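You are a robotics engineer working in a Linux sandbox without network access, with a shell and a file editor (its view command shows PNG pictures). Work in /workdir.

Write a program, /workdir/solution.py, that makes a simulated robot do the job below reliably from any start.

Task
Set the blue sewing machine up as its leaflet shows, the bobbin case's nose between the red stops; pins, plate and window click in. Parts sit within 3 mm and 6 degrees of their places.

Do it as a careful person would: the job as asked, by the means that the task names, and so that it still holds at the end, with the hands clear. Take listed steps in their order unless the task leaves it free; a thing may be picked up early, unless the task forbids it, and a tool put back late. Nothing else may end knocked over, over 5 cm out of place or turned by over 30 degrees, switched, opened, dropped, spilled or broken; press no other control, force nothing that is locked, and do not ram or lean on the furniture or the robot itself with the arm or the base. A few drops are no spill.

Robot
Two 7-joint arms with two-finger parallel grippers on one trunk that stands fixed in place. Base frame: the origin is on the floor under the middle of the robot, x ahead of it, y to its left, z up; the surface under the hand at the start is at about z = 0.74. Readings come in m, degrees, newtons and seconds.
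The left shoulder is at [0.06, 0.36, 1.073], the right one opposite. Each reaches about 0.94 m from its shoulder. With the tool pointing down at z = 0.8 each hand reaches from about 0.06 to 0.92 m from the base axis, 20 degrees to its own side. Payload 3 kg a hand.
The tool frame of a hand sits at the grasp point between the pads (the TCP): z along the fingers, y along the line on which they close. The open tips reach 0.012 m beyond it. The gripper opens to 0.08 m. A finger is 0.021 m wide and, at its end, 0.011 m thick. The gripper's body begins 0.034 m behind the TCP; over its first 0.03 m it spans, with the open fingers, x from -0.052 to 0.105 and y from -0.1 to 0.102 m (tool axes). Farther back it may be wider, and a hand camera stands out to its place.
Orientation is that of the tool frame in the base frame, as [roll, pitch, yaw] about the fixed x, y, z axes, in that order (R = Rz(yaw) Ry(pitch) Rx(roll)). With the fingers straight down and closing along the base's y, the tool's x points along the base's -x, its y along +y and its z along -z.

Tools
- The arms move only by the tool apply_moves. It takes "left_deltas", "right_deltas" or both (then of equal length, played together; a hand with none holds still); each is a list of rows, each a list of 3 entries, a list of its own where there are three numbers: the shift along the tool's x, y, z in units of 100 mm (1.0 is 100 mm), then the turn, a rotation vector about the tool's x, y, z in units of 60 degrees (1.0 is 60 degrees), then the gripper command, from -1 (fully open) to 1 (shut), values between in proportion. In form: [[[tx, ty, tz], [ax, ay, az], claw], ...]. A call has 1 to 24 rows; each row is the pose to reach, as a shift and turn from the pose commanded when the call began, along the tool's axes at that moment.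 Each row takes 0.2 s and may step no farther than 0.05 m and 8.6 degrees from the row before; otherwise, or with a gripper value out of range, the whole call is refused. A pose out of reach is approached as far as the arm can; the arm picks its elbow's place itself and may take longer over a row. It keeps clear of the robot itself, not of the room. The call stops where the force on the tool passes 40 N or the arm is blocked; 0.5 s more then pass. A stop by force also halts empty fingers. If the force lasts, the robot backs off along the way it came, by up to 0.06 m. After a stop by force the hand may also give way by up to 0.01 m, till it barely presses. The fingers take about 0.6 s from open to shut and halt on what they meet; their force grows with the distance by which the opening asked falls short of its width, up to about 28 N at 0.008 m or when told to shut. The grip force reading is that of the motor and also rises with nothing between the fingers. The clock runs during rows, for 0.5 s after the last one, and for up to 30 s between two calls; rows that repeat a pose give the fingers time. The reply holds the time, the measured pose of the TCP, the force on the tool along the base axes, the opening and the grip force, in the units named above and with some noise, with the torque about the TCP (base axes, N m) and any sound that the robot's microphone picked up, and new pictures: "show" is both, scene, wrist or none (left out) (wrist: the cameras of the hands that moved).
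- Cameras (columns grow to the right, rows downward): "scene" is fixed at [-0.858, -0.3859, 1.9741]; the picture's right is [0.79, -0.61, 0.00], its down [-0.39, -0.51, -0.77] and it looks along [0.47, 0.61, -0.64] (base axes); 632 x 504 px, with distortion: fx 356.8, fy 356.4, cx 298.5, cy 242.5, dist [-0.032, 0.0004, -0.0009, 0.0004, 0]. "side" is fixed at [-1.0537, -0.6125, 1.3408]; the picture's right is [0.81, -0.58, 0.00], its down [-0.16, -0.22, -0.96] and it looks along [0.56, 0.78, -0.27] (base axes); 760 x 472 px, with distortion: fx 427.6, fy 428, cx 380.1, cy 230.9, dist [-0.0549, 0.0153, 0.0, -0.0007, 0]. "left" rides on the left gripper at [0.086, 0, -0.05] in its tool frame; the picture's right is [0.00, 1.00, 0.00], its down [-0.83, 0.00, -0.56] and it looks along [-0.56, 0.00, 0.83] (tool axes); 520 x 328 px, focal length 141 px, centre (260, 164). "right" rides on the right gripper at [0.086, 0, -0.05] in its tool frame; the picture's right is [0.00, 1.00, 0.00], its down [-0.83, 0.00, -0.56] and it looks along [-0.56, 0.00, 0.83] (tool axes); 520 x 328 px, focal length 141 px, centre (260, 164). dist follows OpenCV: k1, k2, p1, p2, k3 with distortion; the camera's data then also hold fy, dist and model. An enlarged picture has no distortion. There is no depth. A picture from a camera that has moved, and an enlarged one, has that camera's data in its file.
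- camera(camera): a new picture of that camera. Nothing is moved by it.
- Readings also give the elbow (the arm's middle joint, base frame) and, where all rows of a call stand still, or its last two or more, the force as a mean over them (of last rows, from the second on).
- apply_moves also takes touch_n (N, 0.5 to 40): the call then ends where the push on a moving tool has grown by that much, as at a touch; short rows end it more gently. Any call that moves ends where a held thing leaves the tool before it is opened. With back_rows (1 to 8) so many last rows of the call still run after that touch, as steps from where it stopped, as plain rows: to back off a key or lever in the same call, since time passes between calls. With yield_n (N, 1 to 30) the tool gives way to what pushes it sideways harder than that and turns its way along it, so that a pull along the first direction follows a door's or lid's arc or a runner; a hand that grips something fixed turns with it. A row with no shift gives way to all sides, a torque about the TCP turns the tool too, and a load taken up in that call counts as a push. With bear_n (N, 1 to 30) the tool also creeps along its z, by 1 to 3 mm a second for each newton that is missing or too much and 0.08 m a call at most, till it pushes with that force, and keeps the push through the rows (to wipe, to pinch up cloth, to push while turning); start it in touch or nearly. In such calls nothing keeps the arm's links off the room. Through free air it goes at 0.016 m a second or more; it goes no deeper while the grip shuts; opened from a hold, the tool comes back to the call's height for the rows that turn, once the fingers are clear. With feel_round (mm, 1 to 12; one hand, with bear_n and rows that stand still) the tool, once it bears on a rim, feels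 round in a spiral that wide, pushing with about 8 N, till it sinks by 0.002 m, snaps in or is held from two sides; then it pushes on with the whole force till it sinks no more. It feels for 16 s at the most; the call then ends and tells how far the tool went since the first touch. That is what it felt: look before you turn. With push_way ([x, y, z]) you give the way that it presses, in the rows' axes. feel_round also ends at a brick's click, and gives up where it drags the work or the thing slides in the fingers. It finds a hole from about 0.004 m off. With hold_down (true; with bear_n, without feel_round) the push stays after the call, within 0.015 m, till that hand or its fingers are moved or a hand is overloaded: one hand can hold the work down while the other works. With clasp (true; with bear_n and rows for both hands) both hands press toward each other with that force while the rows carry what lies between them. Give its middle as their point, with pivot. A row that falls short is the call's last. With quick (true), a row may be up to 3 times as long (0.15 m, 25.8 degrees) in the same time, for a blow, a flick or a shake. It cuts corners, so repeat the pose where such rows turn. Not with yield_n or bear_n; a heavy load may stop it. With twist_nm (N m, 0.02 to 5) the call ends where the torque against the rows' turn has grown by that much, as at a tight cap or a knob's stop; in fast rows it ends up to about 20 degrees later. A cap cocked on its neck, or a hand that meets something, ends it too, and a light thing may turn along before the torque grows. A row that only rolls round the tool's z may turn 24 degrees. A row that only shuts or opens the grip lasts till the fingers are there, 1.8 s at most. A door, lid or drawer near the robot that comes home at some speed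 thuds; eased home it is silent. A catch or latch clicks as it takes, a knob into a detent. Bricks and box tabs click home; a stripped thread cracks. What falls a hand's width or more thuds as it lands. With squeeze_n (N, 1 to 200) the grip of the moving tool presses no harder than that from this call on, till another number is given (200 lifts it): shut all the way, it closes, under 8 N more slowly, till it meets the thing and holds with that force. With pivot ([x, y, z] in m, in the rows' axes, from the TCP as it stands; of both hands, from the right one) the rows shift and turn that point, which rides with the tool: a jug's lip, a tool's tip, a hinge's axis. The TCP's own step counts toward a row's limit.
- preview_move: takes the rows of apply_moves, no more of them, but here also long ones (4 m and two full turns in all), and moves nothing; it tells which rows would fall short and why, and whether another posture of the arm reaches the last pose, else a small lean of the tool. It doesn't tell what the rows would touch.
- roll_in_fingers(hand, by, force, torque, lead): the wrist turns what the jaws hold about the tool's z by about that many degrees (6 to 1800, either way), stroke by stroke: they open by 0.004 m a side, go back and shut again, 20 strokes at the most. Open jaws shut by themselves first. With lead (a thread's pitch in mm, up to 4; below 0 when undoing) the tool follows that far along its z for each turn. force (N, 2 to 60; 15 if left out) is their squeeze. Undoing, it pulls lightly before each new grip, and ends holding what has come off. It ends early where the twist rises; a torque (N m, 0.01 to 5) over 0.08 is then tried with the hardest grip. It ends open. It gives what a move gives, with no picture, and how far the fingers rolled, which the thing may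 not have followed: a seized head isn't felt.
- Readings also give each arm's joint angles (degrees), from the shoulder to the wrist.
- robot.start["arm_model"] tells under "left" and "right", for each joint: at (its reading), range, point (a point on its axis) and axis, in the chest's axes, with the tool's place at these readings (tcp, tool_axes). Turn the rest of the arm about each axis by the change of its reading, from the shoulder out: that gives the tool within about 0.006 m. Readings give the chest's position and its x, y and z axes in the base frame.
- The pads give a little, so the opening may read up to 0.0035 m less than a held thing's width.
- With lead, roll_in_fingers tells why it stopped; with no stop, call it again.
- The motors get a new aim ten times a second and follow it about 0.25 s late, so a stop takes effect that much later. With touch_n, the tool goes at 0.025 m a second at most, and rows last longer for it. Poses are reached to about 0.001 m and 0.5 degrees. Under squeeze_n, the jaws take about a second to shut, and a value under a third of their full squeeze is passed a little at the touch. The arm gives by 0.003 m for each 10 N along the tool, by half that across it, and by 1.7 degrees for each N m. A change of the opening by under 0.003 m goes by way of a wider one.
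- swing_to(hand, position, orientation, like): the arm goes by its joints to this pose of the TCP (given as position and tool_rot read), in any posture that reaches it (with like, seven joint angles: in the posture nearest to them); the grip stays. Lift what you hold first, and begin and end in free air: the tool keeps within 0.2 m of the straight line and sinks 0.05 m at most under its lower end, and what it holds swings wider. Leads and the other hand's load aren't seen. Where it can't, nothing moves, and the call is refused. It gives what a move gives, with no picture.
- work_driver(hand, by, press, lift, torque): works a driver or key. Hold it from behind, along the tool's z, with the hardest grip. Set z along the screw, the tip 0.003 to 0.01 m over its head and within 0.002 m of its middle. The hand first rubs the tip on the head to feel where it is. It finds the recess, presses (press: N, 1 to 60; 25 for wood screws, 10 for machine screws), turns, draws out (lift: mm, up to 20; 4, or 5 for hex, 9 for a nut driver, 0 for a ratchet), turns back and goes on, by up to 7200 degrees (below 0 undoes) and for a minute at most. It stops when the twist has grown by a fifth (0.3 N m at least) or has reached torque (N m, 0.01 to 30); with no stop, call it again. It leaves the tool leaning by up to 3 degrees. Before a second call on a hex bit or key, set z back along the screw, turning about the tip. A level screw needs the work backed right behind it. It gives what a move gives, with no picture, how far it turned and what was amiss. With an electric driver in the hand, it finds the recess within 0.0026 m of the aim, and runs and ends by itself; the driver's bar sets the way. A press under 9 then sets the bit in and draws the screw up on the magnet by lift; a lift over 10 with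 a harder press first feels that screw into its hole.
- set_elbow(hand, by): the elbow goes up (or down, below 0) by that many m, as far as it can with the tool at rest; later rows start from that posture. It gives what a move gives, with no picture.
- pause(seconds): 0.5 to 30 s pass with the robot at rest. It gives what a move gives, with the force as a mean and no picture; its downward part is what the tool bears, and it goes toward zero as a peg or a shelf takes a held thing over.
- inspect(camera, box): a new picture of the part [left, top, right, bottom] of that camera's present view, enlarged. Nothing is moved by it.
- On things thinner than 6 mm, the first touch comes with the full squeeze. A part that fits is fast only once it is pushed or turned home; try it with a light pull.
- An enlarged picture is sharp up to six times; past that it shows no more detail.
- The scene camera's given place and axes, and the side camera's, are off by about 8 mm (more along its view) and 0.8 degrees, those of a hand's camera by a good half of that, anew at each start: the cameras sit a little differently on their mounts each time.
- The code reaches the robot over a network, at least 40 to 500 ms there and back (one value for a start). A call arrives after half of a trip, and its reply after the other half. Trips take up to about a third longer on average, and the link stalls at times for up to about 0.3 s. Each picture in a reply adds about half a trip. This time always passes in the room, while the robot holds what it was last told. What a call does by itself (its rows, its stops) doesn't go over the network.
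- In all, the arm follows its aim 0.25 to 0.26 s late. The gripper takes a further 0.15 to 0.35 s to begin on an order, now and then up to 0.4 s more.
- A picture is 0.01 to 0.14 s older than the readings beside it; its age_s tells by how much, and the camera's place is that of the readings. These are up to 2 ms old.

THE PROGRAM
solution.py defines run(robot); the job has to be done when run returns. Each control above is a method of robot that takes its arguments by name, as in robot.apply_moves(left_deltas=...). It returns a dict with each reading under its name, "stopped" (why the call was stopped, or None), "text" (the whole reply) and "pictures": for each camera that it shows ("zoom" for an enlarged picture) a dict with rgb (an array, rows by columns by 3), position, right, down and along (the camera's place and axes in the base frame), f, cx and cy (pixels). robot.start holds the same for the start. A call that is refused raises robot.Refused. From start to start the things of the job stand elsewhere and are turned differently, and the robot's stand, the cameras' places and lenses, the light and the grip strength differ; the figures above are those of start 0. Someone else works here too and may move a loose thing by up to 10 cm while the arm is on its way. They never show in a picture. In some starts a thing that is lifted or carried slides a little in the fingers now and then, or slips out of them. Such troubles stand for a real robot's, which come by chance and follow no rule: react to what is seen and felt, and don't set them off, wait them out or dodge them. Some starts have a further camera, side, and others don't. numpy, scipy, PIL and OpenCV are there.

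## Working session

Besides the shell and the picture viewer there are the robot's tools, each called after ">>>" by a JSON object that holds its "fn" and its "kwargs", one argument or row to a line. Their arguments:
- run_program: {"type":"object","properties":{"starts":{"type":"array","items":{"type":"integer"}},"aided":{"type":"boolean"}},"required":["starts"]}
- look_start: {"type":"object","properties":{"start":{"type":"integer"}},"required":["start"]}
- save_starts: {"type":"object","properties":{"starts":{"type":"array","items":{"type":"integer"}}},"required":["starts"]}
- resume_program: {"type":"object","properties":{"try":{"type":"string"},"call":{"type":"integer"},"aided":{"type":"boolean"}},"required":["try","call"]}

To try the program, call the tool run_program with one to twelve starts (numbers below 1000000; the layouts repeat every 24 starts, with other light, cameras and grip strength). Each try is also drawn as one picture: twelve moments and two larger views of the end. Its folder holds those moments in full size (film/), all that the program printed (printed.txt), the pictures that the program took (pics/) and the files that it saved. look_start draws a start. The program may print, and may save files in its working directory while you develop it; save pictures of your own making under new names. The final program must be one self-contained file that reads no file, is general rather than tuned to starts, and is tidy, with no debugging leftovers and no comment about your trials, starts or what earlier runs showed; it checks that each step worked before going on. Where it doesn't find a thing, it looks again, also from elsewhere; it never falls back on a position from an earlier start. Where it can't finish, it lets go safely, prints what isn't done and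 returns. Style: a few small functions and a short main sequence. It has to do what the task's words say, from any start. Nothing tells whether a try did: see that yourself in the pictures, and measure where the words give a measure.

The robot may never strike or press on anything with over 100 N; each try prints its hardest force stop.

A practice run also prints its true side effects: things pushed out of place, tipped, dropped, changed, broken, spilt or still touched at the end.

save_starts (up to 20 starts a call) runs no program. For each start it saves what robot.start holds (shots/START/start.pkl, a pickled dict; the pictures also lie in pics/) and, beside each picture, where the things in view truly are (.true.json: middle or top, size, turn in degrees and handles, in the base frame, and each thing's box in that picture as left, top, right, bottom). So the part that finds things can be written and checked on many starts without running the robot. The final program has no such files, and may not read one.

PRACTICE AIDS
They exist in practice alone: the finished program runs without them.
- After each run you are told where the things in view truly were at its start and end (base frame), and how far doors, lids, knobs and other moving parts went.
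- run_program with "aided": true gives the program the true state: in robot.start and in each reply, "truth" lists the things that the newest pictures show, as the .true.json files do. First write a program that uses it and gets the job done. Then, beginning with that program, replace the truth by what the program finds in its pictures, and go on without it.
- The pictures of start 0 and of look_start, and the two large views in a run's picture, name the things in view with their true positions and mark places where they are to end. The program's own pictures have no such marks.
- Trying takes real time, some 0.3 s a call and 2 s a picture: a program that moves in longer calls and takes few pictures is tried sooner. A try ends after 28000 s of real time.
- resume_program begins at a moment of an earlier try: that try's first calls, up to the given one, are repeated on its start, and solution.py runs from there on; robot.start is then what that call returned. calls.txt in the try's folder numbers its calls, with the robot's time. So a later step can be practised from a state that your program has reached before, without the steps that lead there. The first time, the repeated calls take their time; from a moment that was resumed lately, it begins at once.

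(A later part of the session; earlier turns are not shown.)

View /workdir/v/a.png

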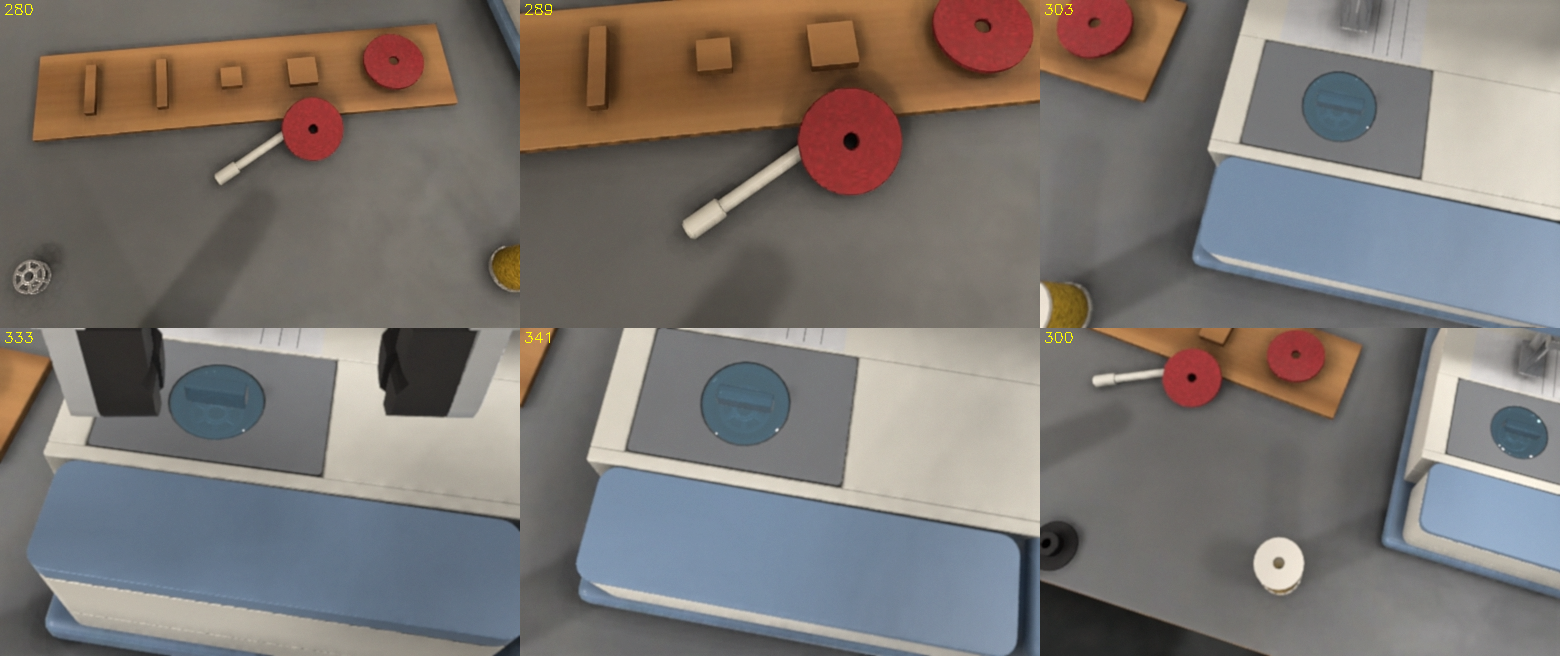

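```bash
cd /workdir && ls && wc -l src/* && cat src/a_geo.py src/b_shapes.py src/c_vision.py
```

```text
__pycache__
a0.txt
a1.txt
build.sh
cal0.py
cal1.py
ck
d1.py
d2.py
d3.py
dbg.py
devlog.py
dr.sh
drop.py
e1.py
e2.py
e3.py
e4.py
e5.py
e6.py
e7.py
e8.py
ed.py
f.out
fake.out
fake.py
lay.py
layouts.pkl
lg.sh
lib0.py
m1.py
m2.py
m3.py
m4.py
m5.py
mL0.npy
mR0.npy
main.py
mounts010.pkl
ov.py
peek.py
pics
probe.py
reg.py
runs
sheet.py
shots
show.py
sim.py
sm.sh
solution.py
src
src_037
src_044
src_047
src_055
src_060
start0
t1.py
t10.py
t11.py
t12.py
t13.py
t14.pkl
t14.py
t15.py
t16.py
t17.py
t18.py
t19.py
t2.py
t20.py
t21.py
t22.py
t23.py
t24.py
t25.py
t26.py
t27.py
t28.py
t29.py
t3.py
t30.py
t31.py
t32.py
t33.py
t4.py
t40.py
t41.py
t42.py
t43.py
t44.py
t45.py
t46.py
t47.py
t48.py
t49.py
t5.py
t50.py
t51.py
t52.py
t53.py
t54.py
t55.py
t56.py
t57.py
t58.py
t59.py
t6.py
t60.py
t61.py
t62.py
t63.py
t64.py
t65.py
t66.py
t67.py
t68.py
t69.py
t7.py
t70.py
t71.py
t72.py
t73.py
t74.py
t75.py
t76.py
t8.py
t80.py
t81.py
t82.py
t83.py
t84.py
t85.py
t86.py
t87.py
t88.py
t89.py
t9.py
tab.py
v
vis0.py
  124 src/a_geo.py
  197 src/b_shapes.py
  222 src/c_vision.py
  251 src/d_arm.py
  278 src/e_find.py
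  489 src/f_handle.py
  103 src/g_steps.py
   83 src/h_main.py
 1747 total
"""Sets the blue sewing machine up as its leaflet shows.

Lengths are in mm and angles in degrees; poses are 4 x 4 matrices in the base frame.
The left hand fits the parts of the bed, the right hand those of the top. Everything is found by
matching the outlines of the things' shapes to pictures from the hand cameras.
"""
from contextlib import suppress
from dataclasses import dataclass, field, replace
from functools import cache, cached_property
from itertools import chain, groupby, islice, product

import cv2
import numpy as np
from numpy.linalg import inv, norm
from scipy.ndimage import map_coordinates
from scipy.optimize import differential_evolution, least_squares
from scipy.spatial.transform import Rotation


class Trouble(Exception):
    """A step did not work."""


# ---------------------------------------------------------------- poses and solids

def turn(vector):
    return cv2.Rodrigues(np.radians(np.array(vector, float)))[0]


def frame(xyz=(0, 0, 0), yaw=0, pitch=0, roll=0):
    pose = np.eye(4)
    pose[:3, :3] = turn((0, 0, yaw)) @ turn((0, pitch, 0)) @ turn((roll, 0, 0))
    pose[:3, 3] = xyz
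    return pose


def turn_vector(pose):
    return Rotation.from_matrix(pose[:3, :3]).as_rotvec(degrees=True)


def tool(xyz, yaw=0, tilt=0):
    """Pose of a hand whose fingers point down, tipped forward by tilt and then turned by yaw."""
    return frame(xyz, yaw, -tilt) @ np.diag([-1.0, 1.0, -1.0, 1.0])


def moved(pose, shift, spin=(0, 0, 0)):
    """The pose shifted along, and turned on the spot about, the base axes."""
    result = np.eye(4)
    result[:3, :3], result[:3, 3] = turn(spin) @ pose[:3, :3], pose[:3, 3] + shift
    return result


def raised(pose, height):
    return moved(pose, (0, 0, height))


def at(pose, points):
    return np.asarray(points, float) @ pose[:3, :3].T + pose[:3, 3]


def heading(pose):
    return np.degrees(np.arctan2(pose[1, 0], pose[0, 0]))


def azimuth(vector):
    return np.degrees(np.arctan2(vector[1], vector[0]))


def is_lying(pose):
    return abs(pose[2, 2]) < 0.5


def unit(vectors):
    return vectors / (norm(vectors, axis=-1, keepdims=True) + 1e-9)


def box(x0, x1, y0, y1, z0, z1):
    """A solid is its middle, its half sizes and whether it is round."""
    return (x0 + x1) / 2, (y0 + y1) / 2, (z0 + z1) / 2, (x1 - x0) / 2, (y1 - y0) / 2, (z1 - z0) / 2, 0


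def cylinder(r, z0, z1, x=0, y=0):
    return x, y, (z0 + z1) / 2, r, r, (z1 - z0) / 2, 1


def distance(solids, points):
    """Signed distance of each point from the nearest of the solids."""
    nearest = np.full(points.shape[:-1], np.inf)
    for *middle, a, b, c, is_round in solids:
        x, y, z = np.moveaxis(abs(points - middle), -1, 0)
        gaps = np.array([np.hypot(x, y) - a, z - c] if is_round else [x - a, y - b, z - c])
        nearest = np.minimum(nearest, norm(np.maximum(gaps, 0), axis=0) + np.minimum(gaps.max(0), 0))
    return nearest


def skin(solids, spacing=13):
    """Points spread over the surfaces of the solids."""
    points = [np.empty((0, 3))]
    for *middle, a, b, c, is_round in solids:
        grid = np.array(list(product(*(np.linspace(-1, 1, int(2 * h / spacing) + 2) for h in (a, b, c)))))
        grid = grid[abs(grid).max(1) == 1]
        if is_round:
            grid[:, :2] = unit(grid[:, :2]) * abs(grid[:, :2]).max(1, keepdims=True)
        points.append(middle + grid * (a, b, c))
    return np.vstack(points)


def ring(r, z, x=0, y=0, count=40):
    """An edge is rows of a point and the edge's direction there."""
    angle = np.arange(count) * 2 * np.pi / count
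    cos, sin, zero = np.cos(angle), np.sin(angle), np.zeros(count)
    return np.c_[x + r * cos, y + r * sin, z + zero, -sin, cos, zero]


def line(start, end, count=12):
    way = np.subtract(end, start)
    return np.c_[start + np.linspace(0.12, 0.88, count)[:, None] * way, np.tile(unit(way), (count, 1))]


def rim(x0, x1, y0, y1, z, count=12):
    corners = [(x0, y0, z), (x1, y0, z), (x1, y1, z), (x0, y1, z)]
    return np.vstack([line(corners[i - 1], corners[i], count) for i in range(4)])


# ---------------------------------------------------------------- the things' shapes

@dataclass(eq=False)
class Shape:
    """A thing in its own axes, with the origin under its middle."""
    solids: list
    edges: list = field(default_factory=list)     # edges that show from above
    colours: list = field(default_factory=list)   # (colour, points that have it)
    flanks: list = field(default_factory=list)    # round walls: (radius, height, radius, height)
    period: int = 0                               # the turn after which it looks the same; 0 if round
    level: float = 0                              # how high above the table it is laid out
    pointer: object = None                        # rates a turn by a picture, where the outline tells it poorly
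    lying: tuple = ()                             # fallen over: its axis' height at the foot, its slope, its colour

    @property
    def height(self):
        return max(solid[2] + solid[5] for solid in self.solids)

    @property
    def radius(self):
        return max(max(abs(x) + a, abs(y) + b) for x, y, _, a, b, _, _ in self.solids)

    @cached_property
    def points(self):
        return skin(self.solids)

    @property
    def postures(self):
        """The ways it can rest on a level surface, as poses."""
        fallen = self.lying and [frame((-self.height / 2, 0, self.lying[0]), pitch=90 + self.lying[1])]
        return [np.eye(4), *fallen]

    def middle(self, pose):
        return at(pose, (0, 0, self.height / 2))

    def sole(self, pose):
        """The point of the surface under it."""
        return np.r_[self.middle(pose)[:2], pose[2, 3] - (self.lying[0] if is_lying(pose) else 0)]

    def turned(self, pose, yaw):
        """The pose turned about the vertical through the middle."""
        return frame(self.middle(pose), yaw) @ frame(-self.middle(pose)) @ pose

    def colours_at(self, pose):
        axis = line((0, 0, 0), (0, 0, self.height), 8)[:, :3]
        return [(self.lying[2], axis)] if self.lying and is_lying(pose) else self.colours

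    @cached_property
    def slender_points(self):
        """Points on the parts that could pass between the points of another shape."""
        return skin([solid for solid in self.solids if max(solid[3:5]) < 8], 6)


def dots(r, z, x=0, y=0):
    return ring(r, z, x, y, 8)[:, :3]


def bobbin_shape(core, filling, lying):
    return Shape([cylinder(10.2, 0, 11.7)],
                 [ring(10.15, 11.6), ring(10.15, 0.3), ring(8.6, 11.6, count=20), ring(4.8, 11.6, count=12),
                  ring(3, 11.5, count=12)],
                 [("grey", dots(9.5, 11.7)), (filling, ring(6.8, 11.2, count=17)[:, :3])],
                 [(core, 0.5, core, 11.2)] * 2, lying=(10.2, 0, lying))


def red_nose(view, pose):
    """How well the red mark on the bobbin case's nose lies along the pose's x axis."""
    r, g, _ = view.patch(pose, np.arange(18, 25), np.arange(-2.4, 2.5, 0.2), 11.5)
    return (r - g).mean()


def rib_lines(view, pose):
    """How sharply the faint edges of the window's rib run along the pose's y axis."""
    return (np.diff(view.patch(pose, np.arange(-8, 8, 0.4), np.arange(-9, 10), 6).mean(2)) ** 2).sum()


TABLE, TRAY_LEVEL = 740, 13
TABLE_EDGE = -200     # from the machine's middle
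HOOK = Shape([cylinder(21, 0, 11)], [ring(20.95, 10.7), ring(15.3, 10.4), ring(20.8, 0.2)],
             [("grey", dots(18, 11)), ("grey", dots(5, 3))], [(21, 3, 21, 10)])
CASE = Shape([cylinder(15, 0, 11.5), box(14, 26, -3, 3, 7, 11.5)],
             [ring(14.93, 11.5)[2:-1], ring(10.85, 11.5), ring(14.8, 0.3)],
             [("dark", dots(13, 11.5)), ("red", dots(1, 11.5, 21))], [(15, 3, 15, 11)], 360, pointer=red_nose)
WOUND_BOBBIN, BARE_BOBBIN = bobbin_shape(9.3, "teal", "teal"), bobbin_shape(3.75, "grey", "streak")
PLATE = Shape([box(-26.5, 26.5, -41, 41, 0, 5)],
              [ring(17.66, 4.9), ring(13.85, 2.4), rim(-26.5, 26.5, -41, 41, 4.8)],
              [("grey", dots(22, 5)), ("grey", dots(5, 5, 0, 32)), ("grey", dots(5, 5, 0, -32))],
              period=180, level=TRAY_LEVEL)
WINDOW = Shape([cylinder(17, 0, 2.5), box(-3, 3, -11, 11, 0, 10)],
               [ring(16.93, 2.4), ring(16.93, 0.2)], [("blue", dots(13, 2.5))],
               period=180, level=TRAY_LEVEL, pointer=rib_lines)
ATTACHMENT = Shape([box(-21, 21, -78, 78, 0, 52)], [rim(-21.15, 21.15, -77.9, 77.9, 52, 20)],
                   [("blue", rim(-15, 15, -70, 70, 52, 4)[:, :3])], period=180)
PIN = Shape([cylinder(4.5, 0, 17.3), cylinder(2.85, 0, 94)],
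            [ring(4.3, 17.4, count=24), ring(4.1, 0.7, count=24), ring(1.8, 94.4, count=16)],
            [("grey", dots(0.5, 93))], [(2.85, 15, 2.85, 58), (2.85, 53, 2.85, 98), (4.5, 0, 4.5, 17)],
            lying=(4.9, 1.3, "streak"))
FELT = Shape([cylinder(23, 0, 4)], [ring(22.98, 3.8), ring(22.98, 1), ring(3.72, 3.8, count=24)],
             [("red", dots(19, 4)), ("red", dots(8, 4))], level=TRAY_LEVEL)
SPOOL = Shape([cylinder(14.5, 53.4, 56.2), cylinder(13.4, 0, 56), cylinder(14.5, 0.6, 3)],
              [ring(14.53, 56.2), ring(3.44, 56.2, count=20), ring(14.53, 53.4), ring(14.53, 0.6)],
              [("light", dots(9, 56.2))], [(13.4, 5, 13.4, 50)], lying=(14.5, 0, "yellow"))
CONE = Shape([cylinder(12.5, 0, 95.6), cylinder(14.3, 0, 85), cylinder(17, 0, 44), cylinder(20, 0, 4)],
             [ring(12.5, 95.6), ring(8.34, 95.6), ring(12.5, 85.3, count=24), ring(20, 4, count=24), ring(20, 0)],
             [("yellow", dots(10.4, 95.6))], [(18.9, 8, 14.2, 80)], lying=(19.6, 4, "teal"))
HOLDER = Shape([cylinder(16.6, 0, 3.5), cylinder(7.5, 0, 13)],
               [ring(16.65, 3.5), ring(7.52, 13, count=24), ring(3.84, 13, count=12)],
               [("dark", dots(14, 3.5)), ("dark", dots(5.5, 13))])
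TRAY = Shape([box(-35, 35, -160, 160, 0, 6), *(box(-11, 11, y - 11, y + 11, 0, TRAY_LEVEL) for y in (-115, -45, 10))])
PIN_BLOCK = Shape([box(-22, 22, -50, 50, 0, 22)],
                  [rim(-22, 22, -49.5, 49.5, 21.5), ring(5, 22, 0, 27.5, 12), ring(5, 22, 0, -27.5, 12)],
                  [("wood", rim(-17, 17, -45, 45, 22, 4)[:, :3])], period=180)

# The machine's x axis points to its back and its y axis to its needle end.
WELL, PEGS, WINDER = (-18, 105), (-72.5, 75.3), (39.2, -128)
LEFT_HOLE, RIGHT_HOLE = (52, 20), (52, -60)
BASE_TOP, WELL_FLOOR, LEDGE, BED_TOP, MACHINE_TOP = 18.3, 47.4, 67.3, 72, 240
MACHINE_SOLIDS = [
    box(-97, 97, -166, 166, 0, BASE_TOP), box(-97, 97, -166, -9, 0, BED_TOP),              # base
    box(-50, -45, -9, 160, 0, BED_TOP), box(9, 75, -9, 160, 0, BED_TOP),                   # bed around the well
    box(-50, 9, -9, 63.4, 0, BED_TOP), box(-50, 9, 146.6, 160, 0, BED_TOP),
    box(-50, 9, 60, 67, 0, LEDGE), box(-50, 9, 143, 150, 0, LEDGE),
    box(15, 85, -162, -45, 0, 230), box(15, 85, 78, 163, 125, 230),                        # pillar, head
    box(14, 86, -165, 167, 190, MACHINE_TOP), box(16, 50, 94, 114, 70, 125),               # arm, needle
    box(-12, 15, -140, -84, 107, 163), box(10, 90, -190, -160, 145, 225),                  # dial, handwheel
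    box(4, 15, 102, 108, 195, 215), cylinder(6, 230, 254, 45, 105),                        # thread guides
    cylinder(3, 230, 258, *WINDER), cylinder(5, 230, 253, 38, -147)]                       # winder, its stop
MACHINE = Shape(MACHINE_SOLIDS,
                [rim(14, 86, -165, 167, MACHINE_TOP - 1, 16), rim(-45, 9, 63.4, 146.6, BED_TOP, 6),
                 line((-50, -9, BED_TOP), (-50, 160, BED_TOP)), line((-50, -9, BED_TOP), (15, -9, BED_TOP), 6),
                 line((-97, -166, BED_TOP), (-97, -9, BED_TOP)), line((-97, -9, BASE_TOP), (-97, 166, BASE_TOP))],
                [("blue", rim(-85, -30, -150, -25, BED_TOP, 4)[:, :3]), ("dark", dots(12, BED_TOP, *WELL)),
                 ("blue", line((-85, 0, BASE_TOP), (-85, 160, BASE_TOP))[:, :3]),
                 ("light", rim(-40, 0, 5, 50, BED_TOP, 3)[:, :3])], period=360)
MACHINE_HOLES = Shape(MACHINE_SOLIDS, [ring(4.79, MACHINE_TOP, *LEFT_HOLE), ring(4.79, MACHINE_TOP, *RIGHT_HOLE)],
                      period=360)
UNKNOWN = Shape([box(-200, 280, 170, 650, 0, 102)])     # where parts may stand before they have been seen
LEAFLET = Shape([box(280, 380, 210, 590, 0, 270)])

# The hand in the tool's axes: its body with the camera, and the body's bulges as their middles and radii.
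BODY = [box(-32, 32, -103, 101, -110, -34), box(-52.5, -33, -19, 19, -85, -44), box(72, 108, -20, 20, -88, -52)]
BULGES = np.array([(0, 54, -79, 54.5), (0, 26, -97, 55), (0, -3, -115, 56), (0, -24, -113, 55), (0, -53, -84, 53),
                   (0, 0, -165, 46)])


def fingers(opening):
    """Points on the two tapering fingers."""
    return np.array([(x, side * (opening / 2 + share * min(26, 18.3 - 0.32 * z)), z) for x, side, share, z
                     in product((-10.5, 0, 10.5), (-1, 1), (0, 0.5, 1), (12, 7, 2, -4, -14, -24, -34))])


@dataclass
class Hold:
    """How a thing is held. A way to do so is a yaw, a tilt and an offset of the hand."""
    width: float
    height: float                 # of the fingers' lowest corner above the thing's bottom
    tilts: tuple                  # the best first; below 0 the camera is on the upper side
    yaws: tuple = tuple(range(0, 360, 15))
    offsets: tuple = ((0, 0, 0),)     # of the tips: beyond and beside the thing's middle, and above that height
    gap: float = 5                # between each open finger and the thing
    edge: float = 6               # how far toward the tips' lower edge a tilted hand holds it
    roll: float = 0               # how far the line on which the fingers close is from level
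    rise: float = 50              # from how high the hand comes straight down

    def grip(self, yaw, tilt, offset=(0, 0, 0)):
        """The thing's pose in the tool's axes."""
        edge = self.edge * np.clip(tilt / 24, -1, 1)
        height = self.height + (10.5 - abs(edge)) * abs(np.sin(np.radians(tilt)))
        place = (offset[0] if tilt >= 0 else -offset[0], offset[1], offset[2] + height)
        return inv(frame(yaw=yaw) @ frame(place, roll=self.roll) @ tool(0, 0, tilt) @ frame((-edge, 0, -12)))

    def slanted(self, top, yaws, tilt, roll):
        """A hold near the thing's top: one finger tip is on its wall, the other pad on its upper edge."""
        sin, cos = abs(np.sin(np.radians(roll))), np.cos(np.radians(roll))
        depth = (min(top - self.height, 14 if self.width < 10 else 8) + self.width * sin) / cos
        width = self.width * cos + depth * sin
        shift = 4 * (tilt / 90) ** 2, np.sign(roll) * (width * cos - self.width) / 2, 0
        return replace(self, width=width, height=top - depth + width * sin / 2, tilts=(tilt,), yaws=yaws, roll=roll,
                       offsets=(tuple(np.add(self.offsets[0], shift)),), rise=depth + 14)


@dataclass(eq=False)
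class Thing:
    name: str
    shape: Shape
    pose: np.ndarray = None       # None while its place is not known
    seat: np.ndarray = None       # the pose in which it is to end
    misses: int = 0               # how often the fingers failed to get it

    @property
    def middle(self):
        return self.shape.middle(self.pose)

    def distance(self, points):
        return distance(self.shape.solids, at(inv(self.pose), points))


# ---------------------------------------------------------------- vision

CAMERA = frame((86, 0, -50), 90, 0, -34.25)     # in the tool's axes


class View:
    """A picture from a hand at that pose. mount is the camera's shift and turn from its stated place."""

    def __init__(self, picture, hand, mount):
        self.hand = hand
        self.focal, self.middle = picture["f"], np.array([picture["cx"], picture["cy"]]) - 0.5
        self.rgb = cv2.GaussianBlur(picture["rgb"].astype(np.float32), (0, 0), 0.8)
        self.size = np.array(self.rgb.shape[1::-1])
        self.remount(mount)

    def remount(self, mount):
        self.pose = self.hand @ CAMERA @ moved(np.eye(4), mount[:3], mount[3:])
        self.eye = self.pose[:3, 3]

    def project(self, points):
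        seen = (points - self.eye) @ self.pose[:3, :3]
        return self.middle + self.focal * seen[..., :2] / np.maximum(seen[..., 2:], 1)

    def scale(self, point):
        """Pixels per mm at a point."""
        return self.focal / max((point - self.eye) @ self.pose[:3, 2], 20)

    def inside(self, pixels):
        return ((pixels > 2) & (pixels < self.size - 3)).all(-1)

    def read(self, image, points, shifts):
        """The image's value at each of the points after each of the shifts; zero outside the picture."""
        start, shifts = np.float32((points - self.eye) @ self.pose[:3, :3]), np.float32(shifts @ self.pose[:3, :3])
        zoom = self.focal / np.maximum(start[:, 2] + shifts[:, 2:], 1)
        column, row = (np.clip((start[:, k] + shifts[:, k, None]) * zoom + float(self.middle[k] + 1.5),
                               0, int(self.size[k] + 1)).astype(np.int32) for k in (0, 1))
        return np.pad(image, 1)[row, column]

    def patch(self, pose, xs, ys, z):
        """The logarithms of red, green and blue on a level grid in the pose's axes."""
        pixels = self.project(at(pose, [[(x, y, z) for y in ys] for x in xs]))
        return self.shades(pixels)

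    def shades(self, pixels):
        rows_columns = [pixels[..., 1], pixels[..., 0]]
        return np.log([12 + map_coordinates(self.rgb[..., k], rows_columns, order=1, mode="nearest") for k in range(3)])

    def normals(self, points, directions):
        along = unit(self.project(points + 0.1 * directions) - self.project(points))
        return along[..., ::-1] * (1, -1)

    @cached_property
    def colours(self):
        """Masks of the pixels of each colour, taking the greyest part of the picture for white balance."""
        logs = np.log(self.rgb + 6)
        sample = logs[::4, ::4].reshape(-1, 3)
        grey = sample[(np.ptp(sample, axis=1) < 0.25) & (sample[:, 1] > 3.7)]
        r, g, b = np.moveaxis(logs - (np.median(grey, 0) if len(grey) > 50 else 4.7), -1, 0)
        plain = (abs(r - g) < 0.2) & (abs(b - g) < 0.2)
        return {"red": r - g > 0.6, "teal": g - r > 0.2, "yellow": g - b > 0.6, "blue": b - r > 0.17,
                "wood": (r - g > 0.15) & (r - g < 0.6) & (g - b > 0.2), "dark": (g < -0.35) & (r - g < 0.4),
                "grey": plain & (g > -0.75), "light": plain & (g > -0.25),
                "streak": plain & (cv2.morphologyEx(b, cv2.MORPH_TOPHAT, np.ones((21, 21))) > 0.15)}

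    def grain(self, blur):
        """Direction of the edges as a complex image of doubled angles, near 1 in size on any clear edge."""
        logs = cv2.GaussianBlur(np.log(self.rgb + 12), (0, 0), 0.6 * blur)
        slope = ((cv2.Sobel(logs, -1, 1, 0) + 1j * cv2.Sobel(logs, -1, 0, 1)) ** 2).sum(2)
        return slope / (abs(slope) + 12 * np.median(abs(slope)) + 1e-6)

    def edges_near(self, points, directions, reach):
        """The strongest edge within reach of each point: its pixel, its normal and whether there is one."""
        pixels, normals = self.project(points), self.normals(points, directions)
        span = max(2.0, reach * self.scale(points.mean(0)))
        steps = np.arange(-span - 1, span + 1.01, 0.5)
        across = pixels[:, None] + steps[:, None] * normals[:, None]
        strip = across + np.multiply.outer((-1.5, 0, 1.5), normals[:, None, ::-1] * (1, -1))
        shades = self.shades(strip).mean(1)
        slope = norm(shades[..., 2:] - shades[..., :-2], axis=0)
        peak = np.clip(slope.argmax(1), 1, slope.shape[1] - 2)
        before, top, after = (slope[np.arange(len(points)), peak + k] for k in (-1, 0, 1))
        offset = steps[peak + 1] + 0.25 * np.clip((before - after) / (before - 2 * top + after - 1e-9), -2, 2)
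        found = (top > 0.03) & (top >= before) & (top >= after) & self.inside(pixels)
        return pixels + offset[:, None] * normals, normals, found


def unhidden(points, eye, things):
    """Which of the points no thing hides from the eye."""
    rays = points[:, None] + np.geomspace(1.5, 200, 30)[:, None] * unit(eye - points)[:, None]
    rays = np.where((norm(rays - points[:, None], axis=2) < norm(eye - points, axis=1)[:, None])[..., None], rays, eye)
    return np.all([thing.distance(rays).min(1) > -0.4 for thing in things], axis=0)


def outline(view, shape, pose, others=()):
    """The edges of a shape at that pose that the view shows, in the shape's own axes."""
    x, y, z = at(inv(pose), view.eye)
    rims, walls = np.vstack(shape.edges), []
    rims = rims[abs((unit((x, y, z) - rims[:, :3]) * rims[:, 3:]).sum(1)) < 0.8]      # not where they are seen end on
    for (r0, z0, r1, z1), side in product(shape.flanks, (-1, 1)):
        angle = np.arctan2(y, x) + side * np.arccos(min(1, r0 / np.hypot(x, y)))
        out = np.array([np.cos(angle), np.sin(angle)])
        length = (z1 - z0) * max(0, np.hypot(x, y) - r0) / norm((x, y, z - (z0 + z1) / 2))
        walls.append(line((*r0 * out, z0), (*r1 * out, z1), int(min(length / 1.2, 30))))
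    edges = np.vstack([rims, *walls])
    points, is_open = at(pose, edges[:, :3]), (np.arange(len(edges)) >= len(rims)) & is_lying(pose)
    return edges[(is_open | unhidden(points, view.eye, [Thing("", shape, pose)])) & unhidden(points, view.eye, others)]


def search(view, shape, centre, spans, yaws=(0,), step=1.5, count=3, others=(), axes=np.eye(4)):
    """The best few poses for the shape on a grid of shifts (spans, along the axes) and turns from centre."""
    grid = np.stack(np.meshgrid(*(np.arange(-(s // step), s // step + 1) * step for s in spans)), -1)
    grid = grid.reshape(-1, 3) @ axes[:3, :3].T
    grain = view.grain(max(1.0, 0.6 * step * view.scale(centre[:3, 3])))
    masks = [(view.colours[name], points) for name, points in shape.colours_at(centre)]
    found = np.empty((0, 5))
    for yaw in yaws:
        pose, shifts, tint = shape.turned(centre, yaw), grid, np.ones(len(grid))
        for mask, points in masks:
            tint = tint * np.minimum(1, 3 * view.read(mask, at(pose, points), shifts).mean(1))
            shifts, tint = shifts[tint > 0.5], tint[tint > 0.5]
        if len(shifts):
            pose, shifts = moved(pose, np.median(shifts, 0)), shifts - np.median(shifts, 0)
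            edges = outline(view, shape, pose, others)
            for some, keep in ((edges[::5], 3000), (edges, 300)) if len(edges) else ():
                points = at(pose, some[:, :3])
                normals = view.normals(points, some[:, 3:] @ pose[:3, :3].T) @ (1, -1j)
                score = (view.read(grain, points, shifts) @ normals ** 2).real * tint / len(some)
                best = np.argsort(-score)[:keep]
                shifts, tint, score = shifts[best], tint[best], score[best]
            if len(edges):
                found = np.r_[found, np.c_[score, shape.middle(pose) + shifts, np.full(len(score), yaw)]]
    poses = []
    while len(found) and len(poses) < count:
        _, *place, yaw = found[found[:, 0].argmax()]
        poses.append(moved(shape.turned(centre, yaw), place - shape.middle(centre)))
        found = found[norm(found[:, 1:4] - place, axis=1) > 4 * step]
    return poses


def match(view, shape, pose, reach, others=()):
    """Ties the shape's outline to the picture's edges. Gives the misfit in mm as a function of the pose."""
    edges = outline(view, shape, pose, others)
    edges = edges[view.inside(view.project(at(pose, edges[:, :3])))]
    if len(edges) < 10:
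        return lambda trial: np.full(10, 9.0)
    points = at(pose, edges[:, :3])
    pixels, normals, found = view.edges_near(points, edges[:, 3:] @ pose[:3, :3].T, reach)
    scale = view.scale(points.mean(0))
    return lambda trial: np.where(found, ((view.project(at(trial, edges[:, :3])) - pixels) * normals).sum(1) / scale, 9)


def refine(views, shape, pose, slack, others=(), reaches=(1.5, 0.8, 0.6), axes=None):
    """Fits the pose to the views. slack: how far it may be off along and about the axes (0: held)."""
    axes = frame(shape.middle(pose)) if axes is None else axes
    within = inv(axes) @ pose

    def varied(change):
        change = change * slack
        return axes @ moved(np.eye(4), change[:3], change[3:]) @ within

    change = np.zeros(6)
    for reach in reaches:
        misfits = [match(view, shape, varied(change), reach, others) for view in views]
        change = least_squares(lambda c: np.concatenate([m(varied(c)) for m in misfits] + [0.3 * c]), change,
                               loss="cauchy", f_scale=0.2, max_nfev=25).x
    return varied(change)


def pointed(view, shape, pose, span):
    """The pose turned by up to span, to where the shape's pointer shows."""
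    for span, step in ((span, 3), (3, 0.5)):
        turns = [pose @ frame(yaw=yaw) for yaw in np.arange(-span, span, step)]
        pose = max(turns, key=lambda turned: shape.pointer(view, turned))
    return pose


def align(view, shape, pose, others=(), reaches=(1.5, 0.8, 0.6)):
    """Fits the place and turn of a thing that rests on something level."""
    has_turn = is_lying(pose) or shape.period > 0 and not shape.pointer
    pose = refine([view], shape, pose, (3, 3, 0, 0, 0, 5 * has_turn), others, reaches)
    return pointed(view, shape, pose, shape.period / 2) if shape.pointer else pose


def agreement(view, shape, pose, others=()):
    """How well the picture's edges run along the shape's outline, from 0 to 1."""
    edges = outline(view, shape, pose, others)
    points = at(pose, edges[:, :3])
    normals = view.normals(points, edges[:, 3:] @ pose[:3, :3].T) @ (1, -1j)
    grain = view.grain(max(1.0, 0.4 * view.scale(pose[:3, 3])))
    count = max(len(edges), 0.45 * len(outline(view, shape, pose)), 15)
    return (view.read(grain, points, np.zeros((1, 3)))[0] @ normals ** 2).real / count


def rating(view, shape, pose, others):
    """The agreement, less a part of what a long straight edge would give a lying thing just as well."""
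    along = pose[:3, 2] * shape.height if shape.height > 20 else np.cross(pose[:3, 2], (0, 0, 2 * shape.radius))
    beyond = [agreement(view, shape, moved(pose, way), others) for way in (along, -along) if is_lying(pose)]
    return agreement(view, shape, pose, others) - 0.6 * max([0, *beyond])


def fit_mount(views, shape, pose, span):
    """The camera mount and the shape's pose (known within span) that best explain all views, and how many do."""
    matches = []
    for view in views:
        for guess in search(view, shape, pose, (span, span, 0), range(-5, 6) if shape.period else (0,), count=1):
            guess = refine([view], shape, guess, (9, 9, 9, 0, 0, 3))
            if agreement(view, shape, guess) > 0.65:
                matches.append((view, match(view, shape, guess, 0.6)))

    def misfit(x):
        for view in views:
            view.remount(x[:6])
        return np.concatenate([m(moved(pose, (*x[6:8], 0), (0, 0, x[8]))) for _, m in matches]
                              + [x[:6] / (8, 8, 8, 1, 1, 1)])

    x = np.zeros(9)
    for scale in (2, 0.2):
        x = least_squares(misfit, x, loss="cauchy", f_scale=scale).x
    print("  mount", len(matches), "of", len(views), np.median(abs(misfit(x)))) #D
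    return x[:6], moved(pose, (*x[6:8], 0), (0, 0, x[8])), len(matches)
```

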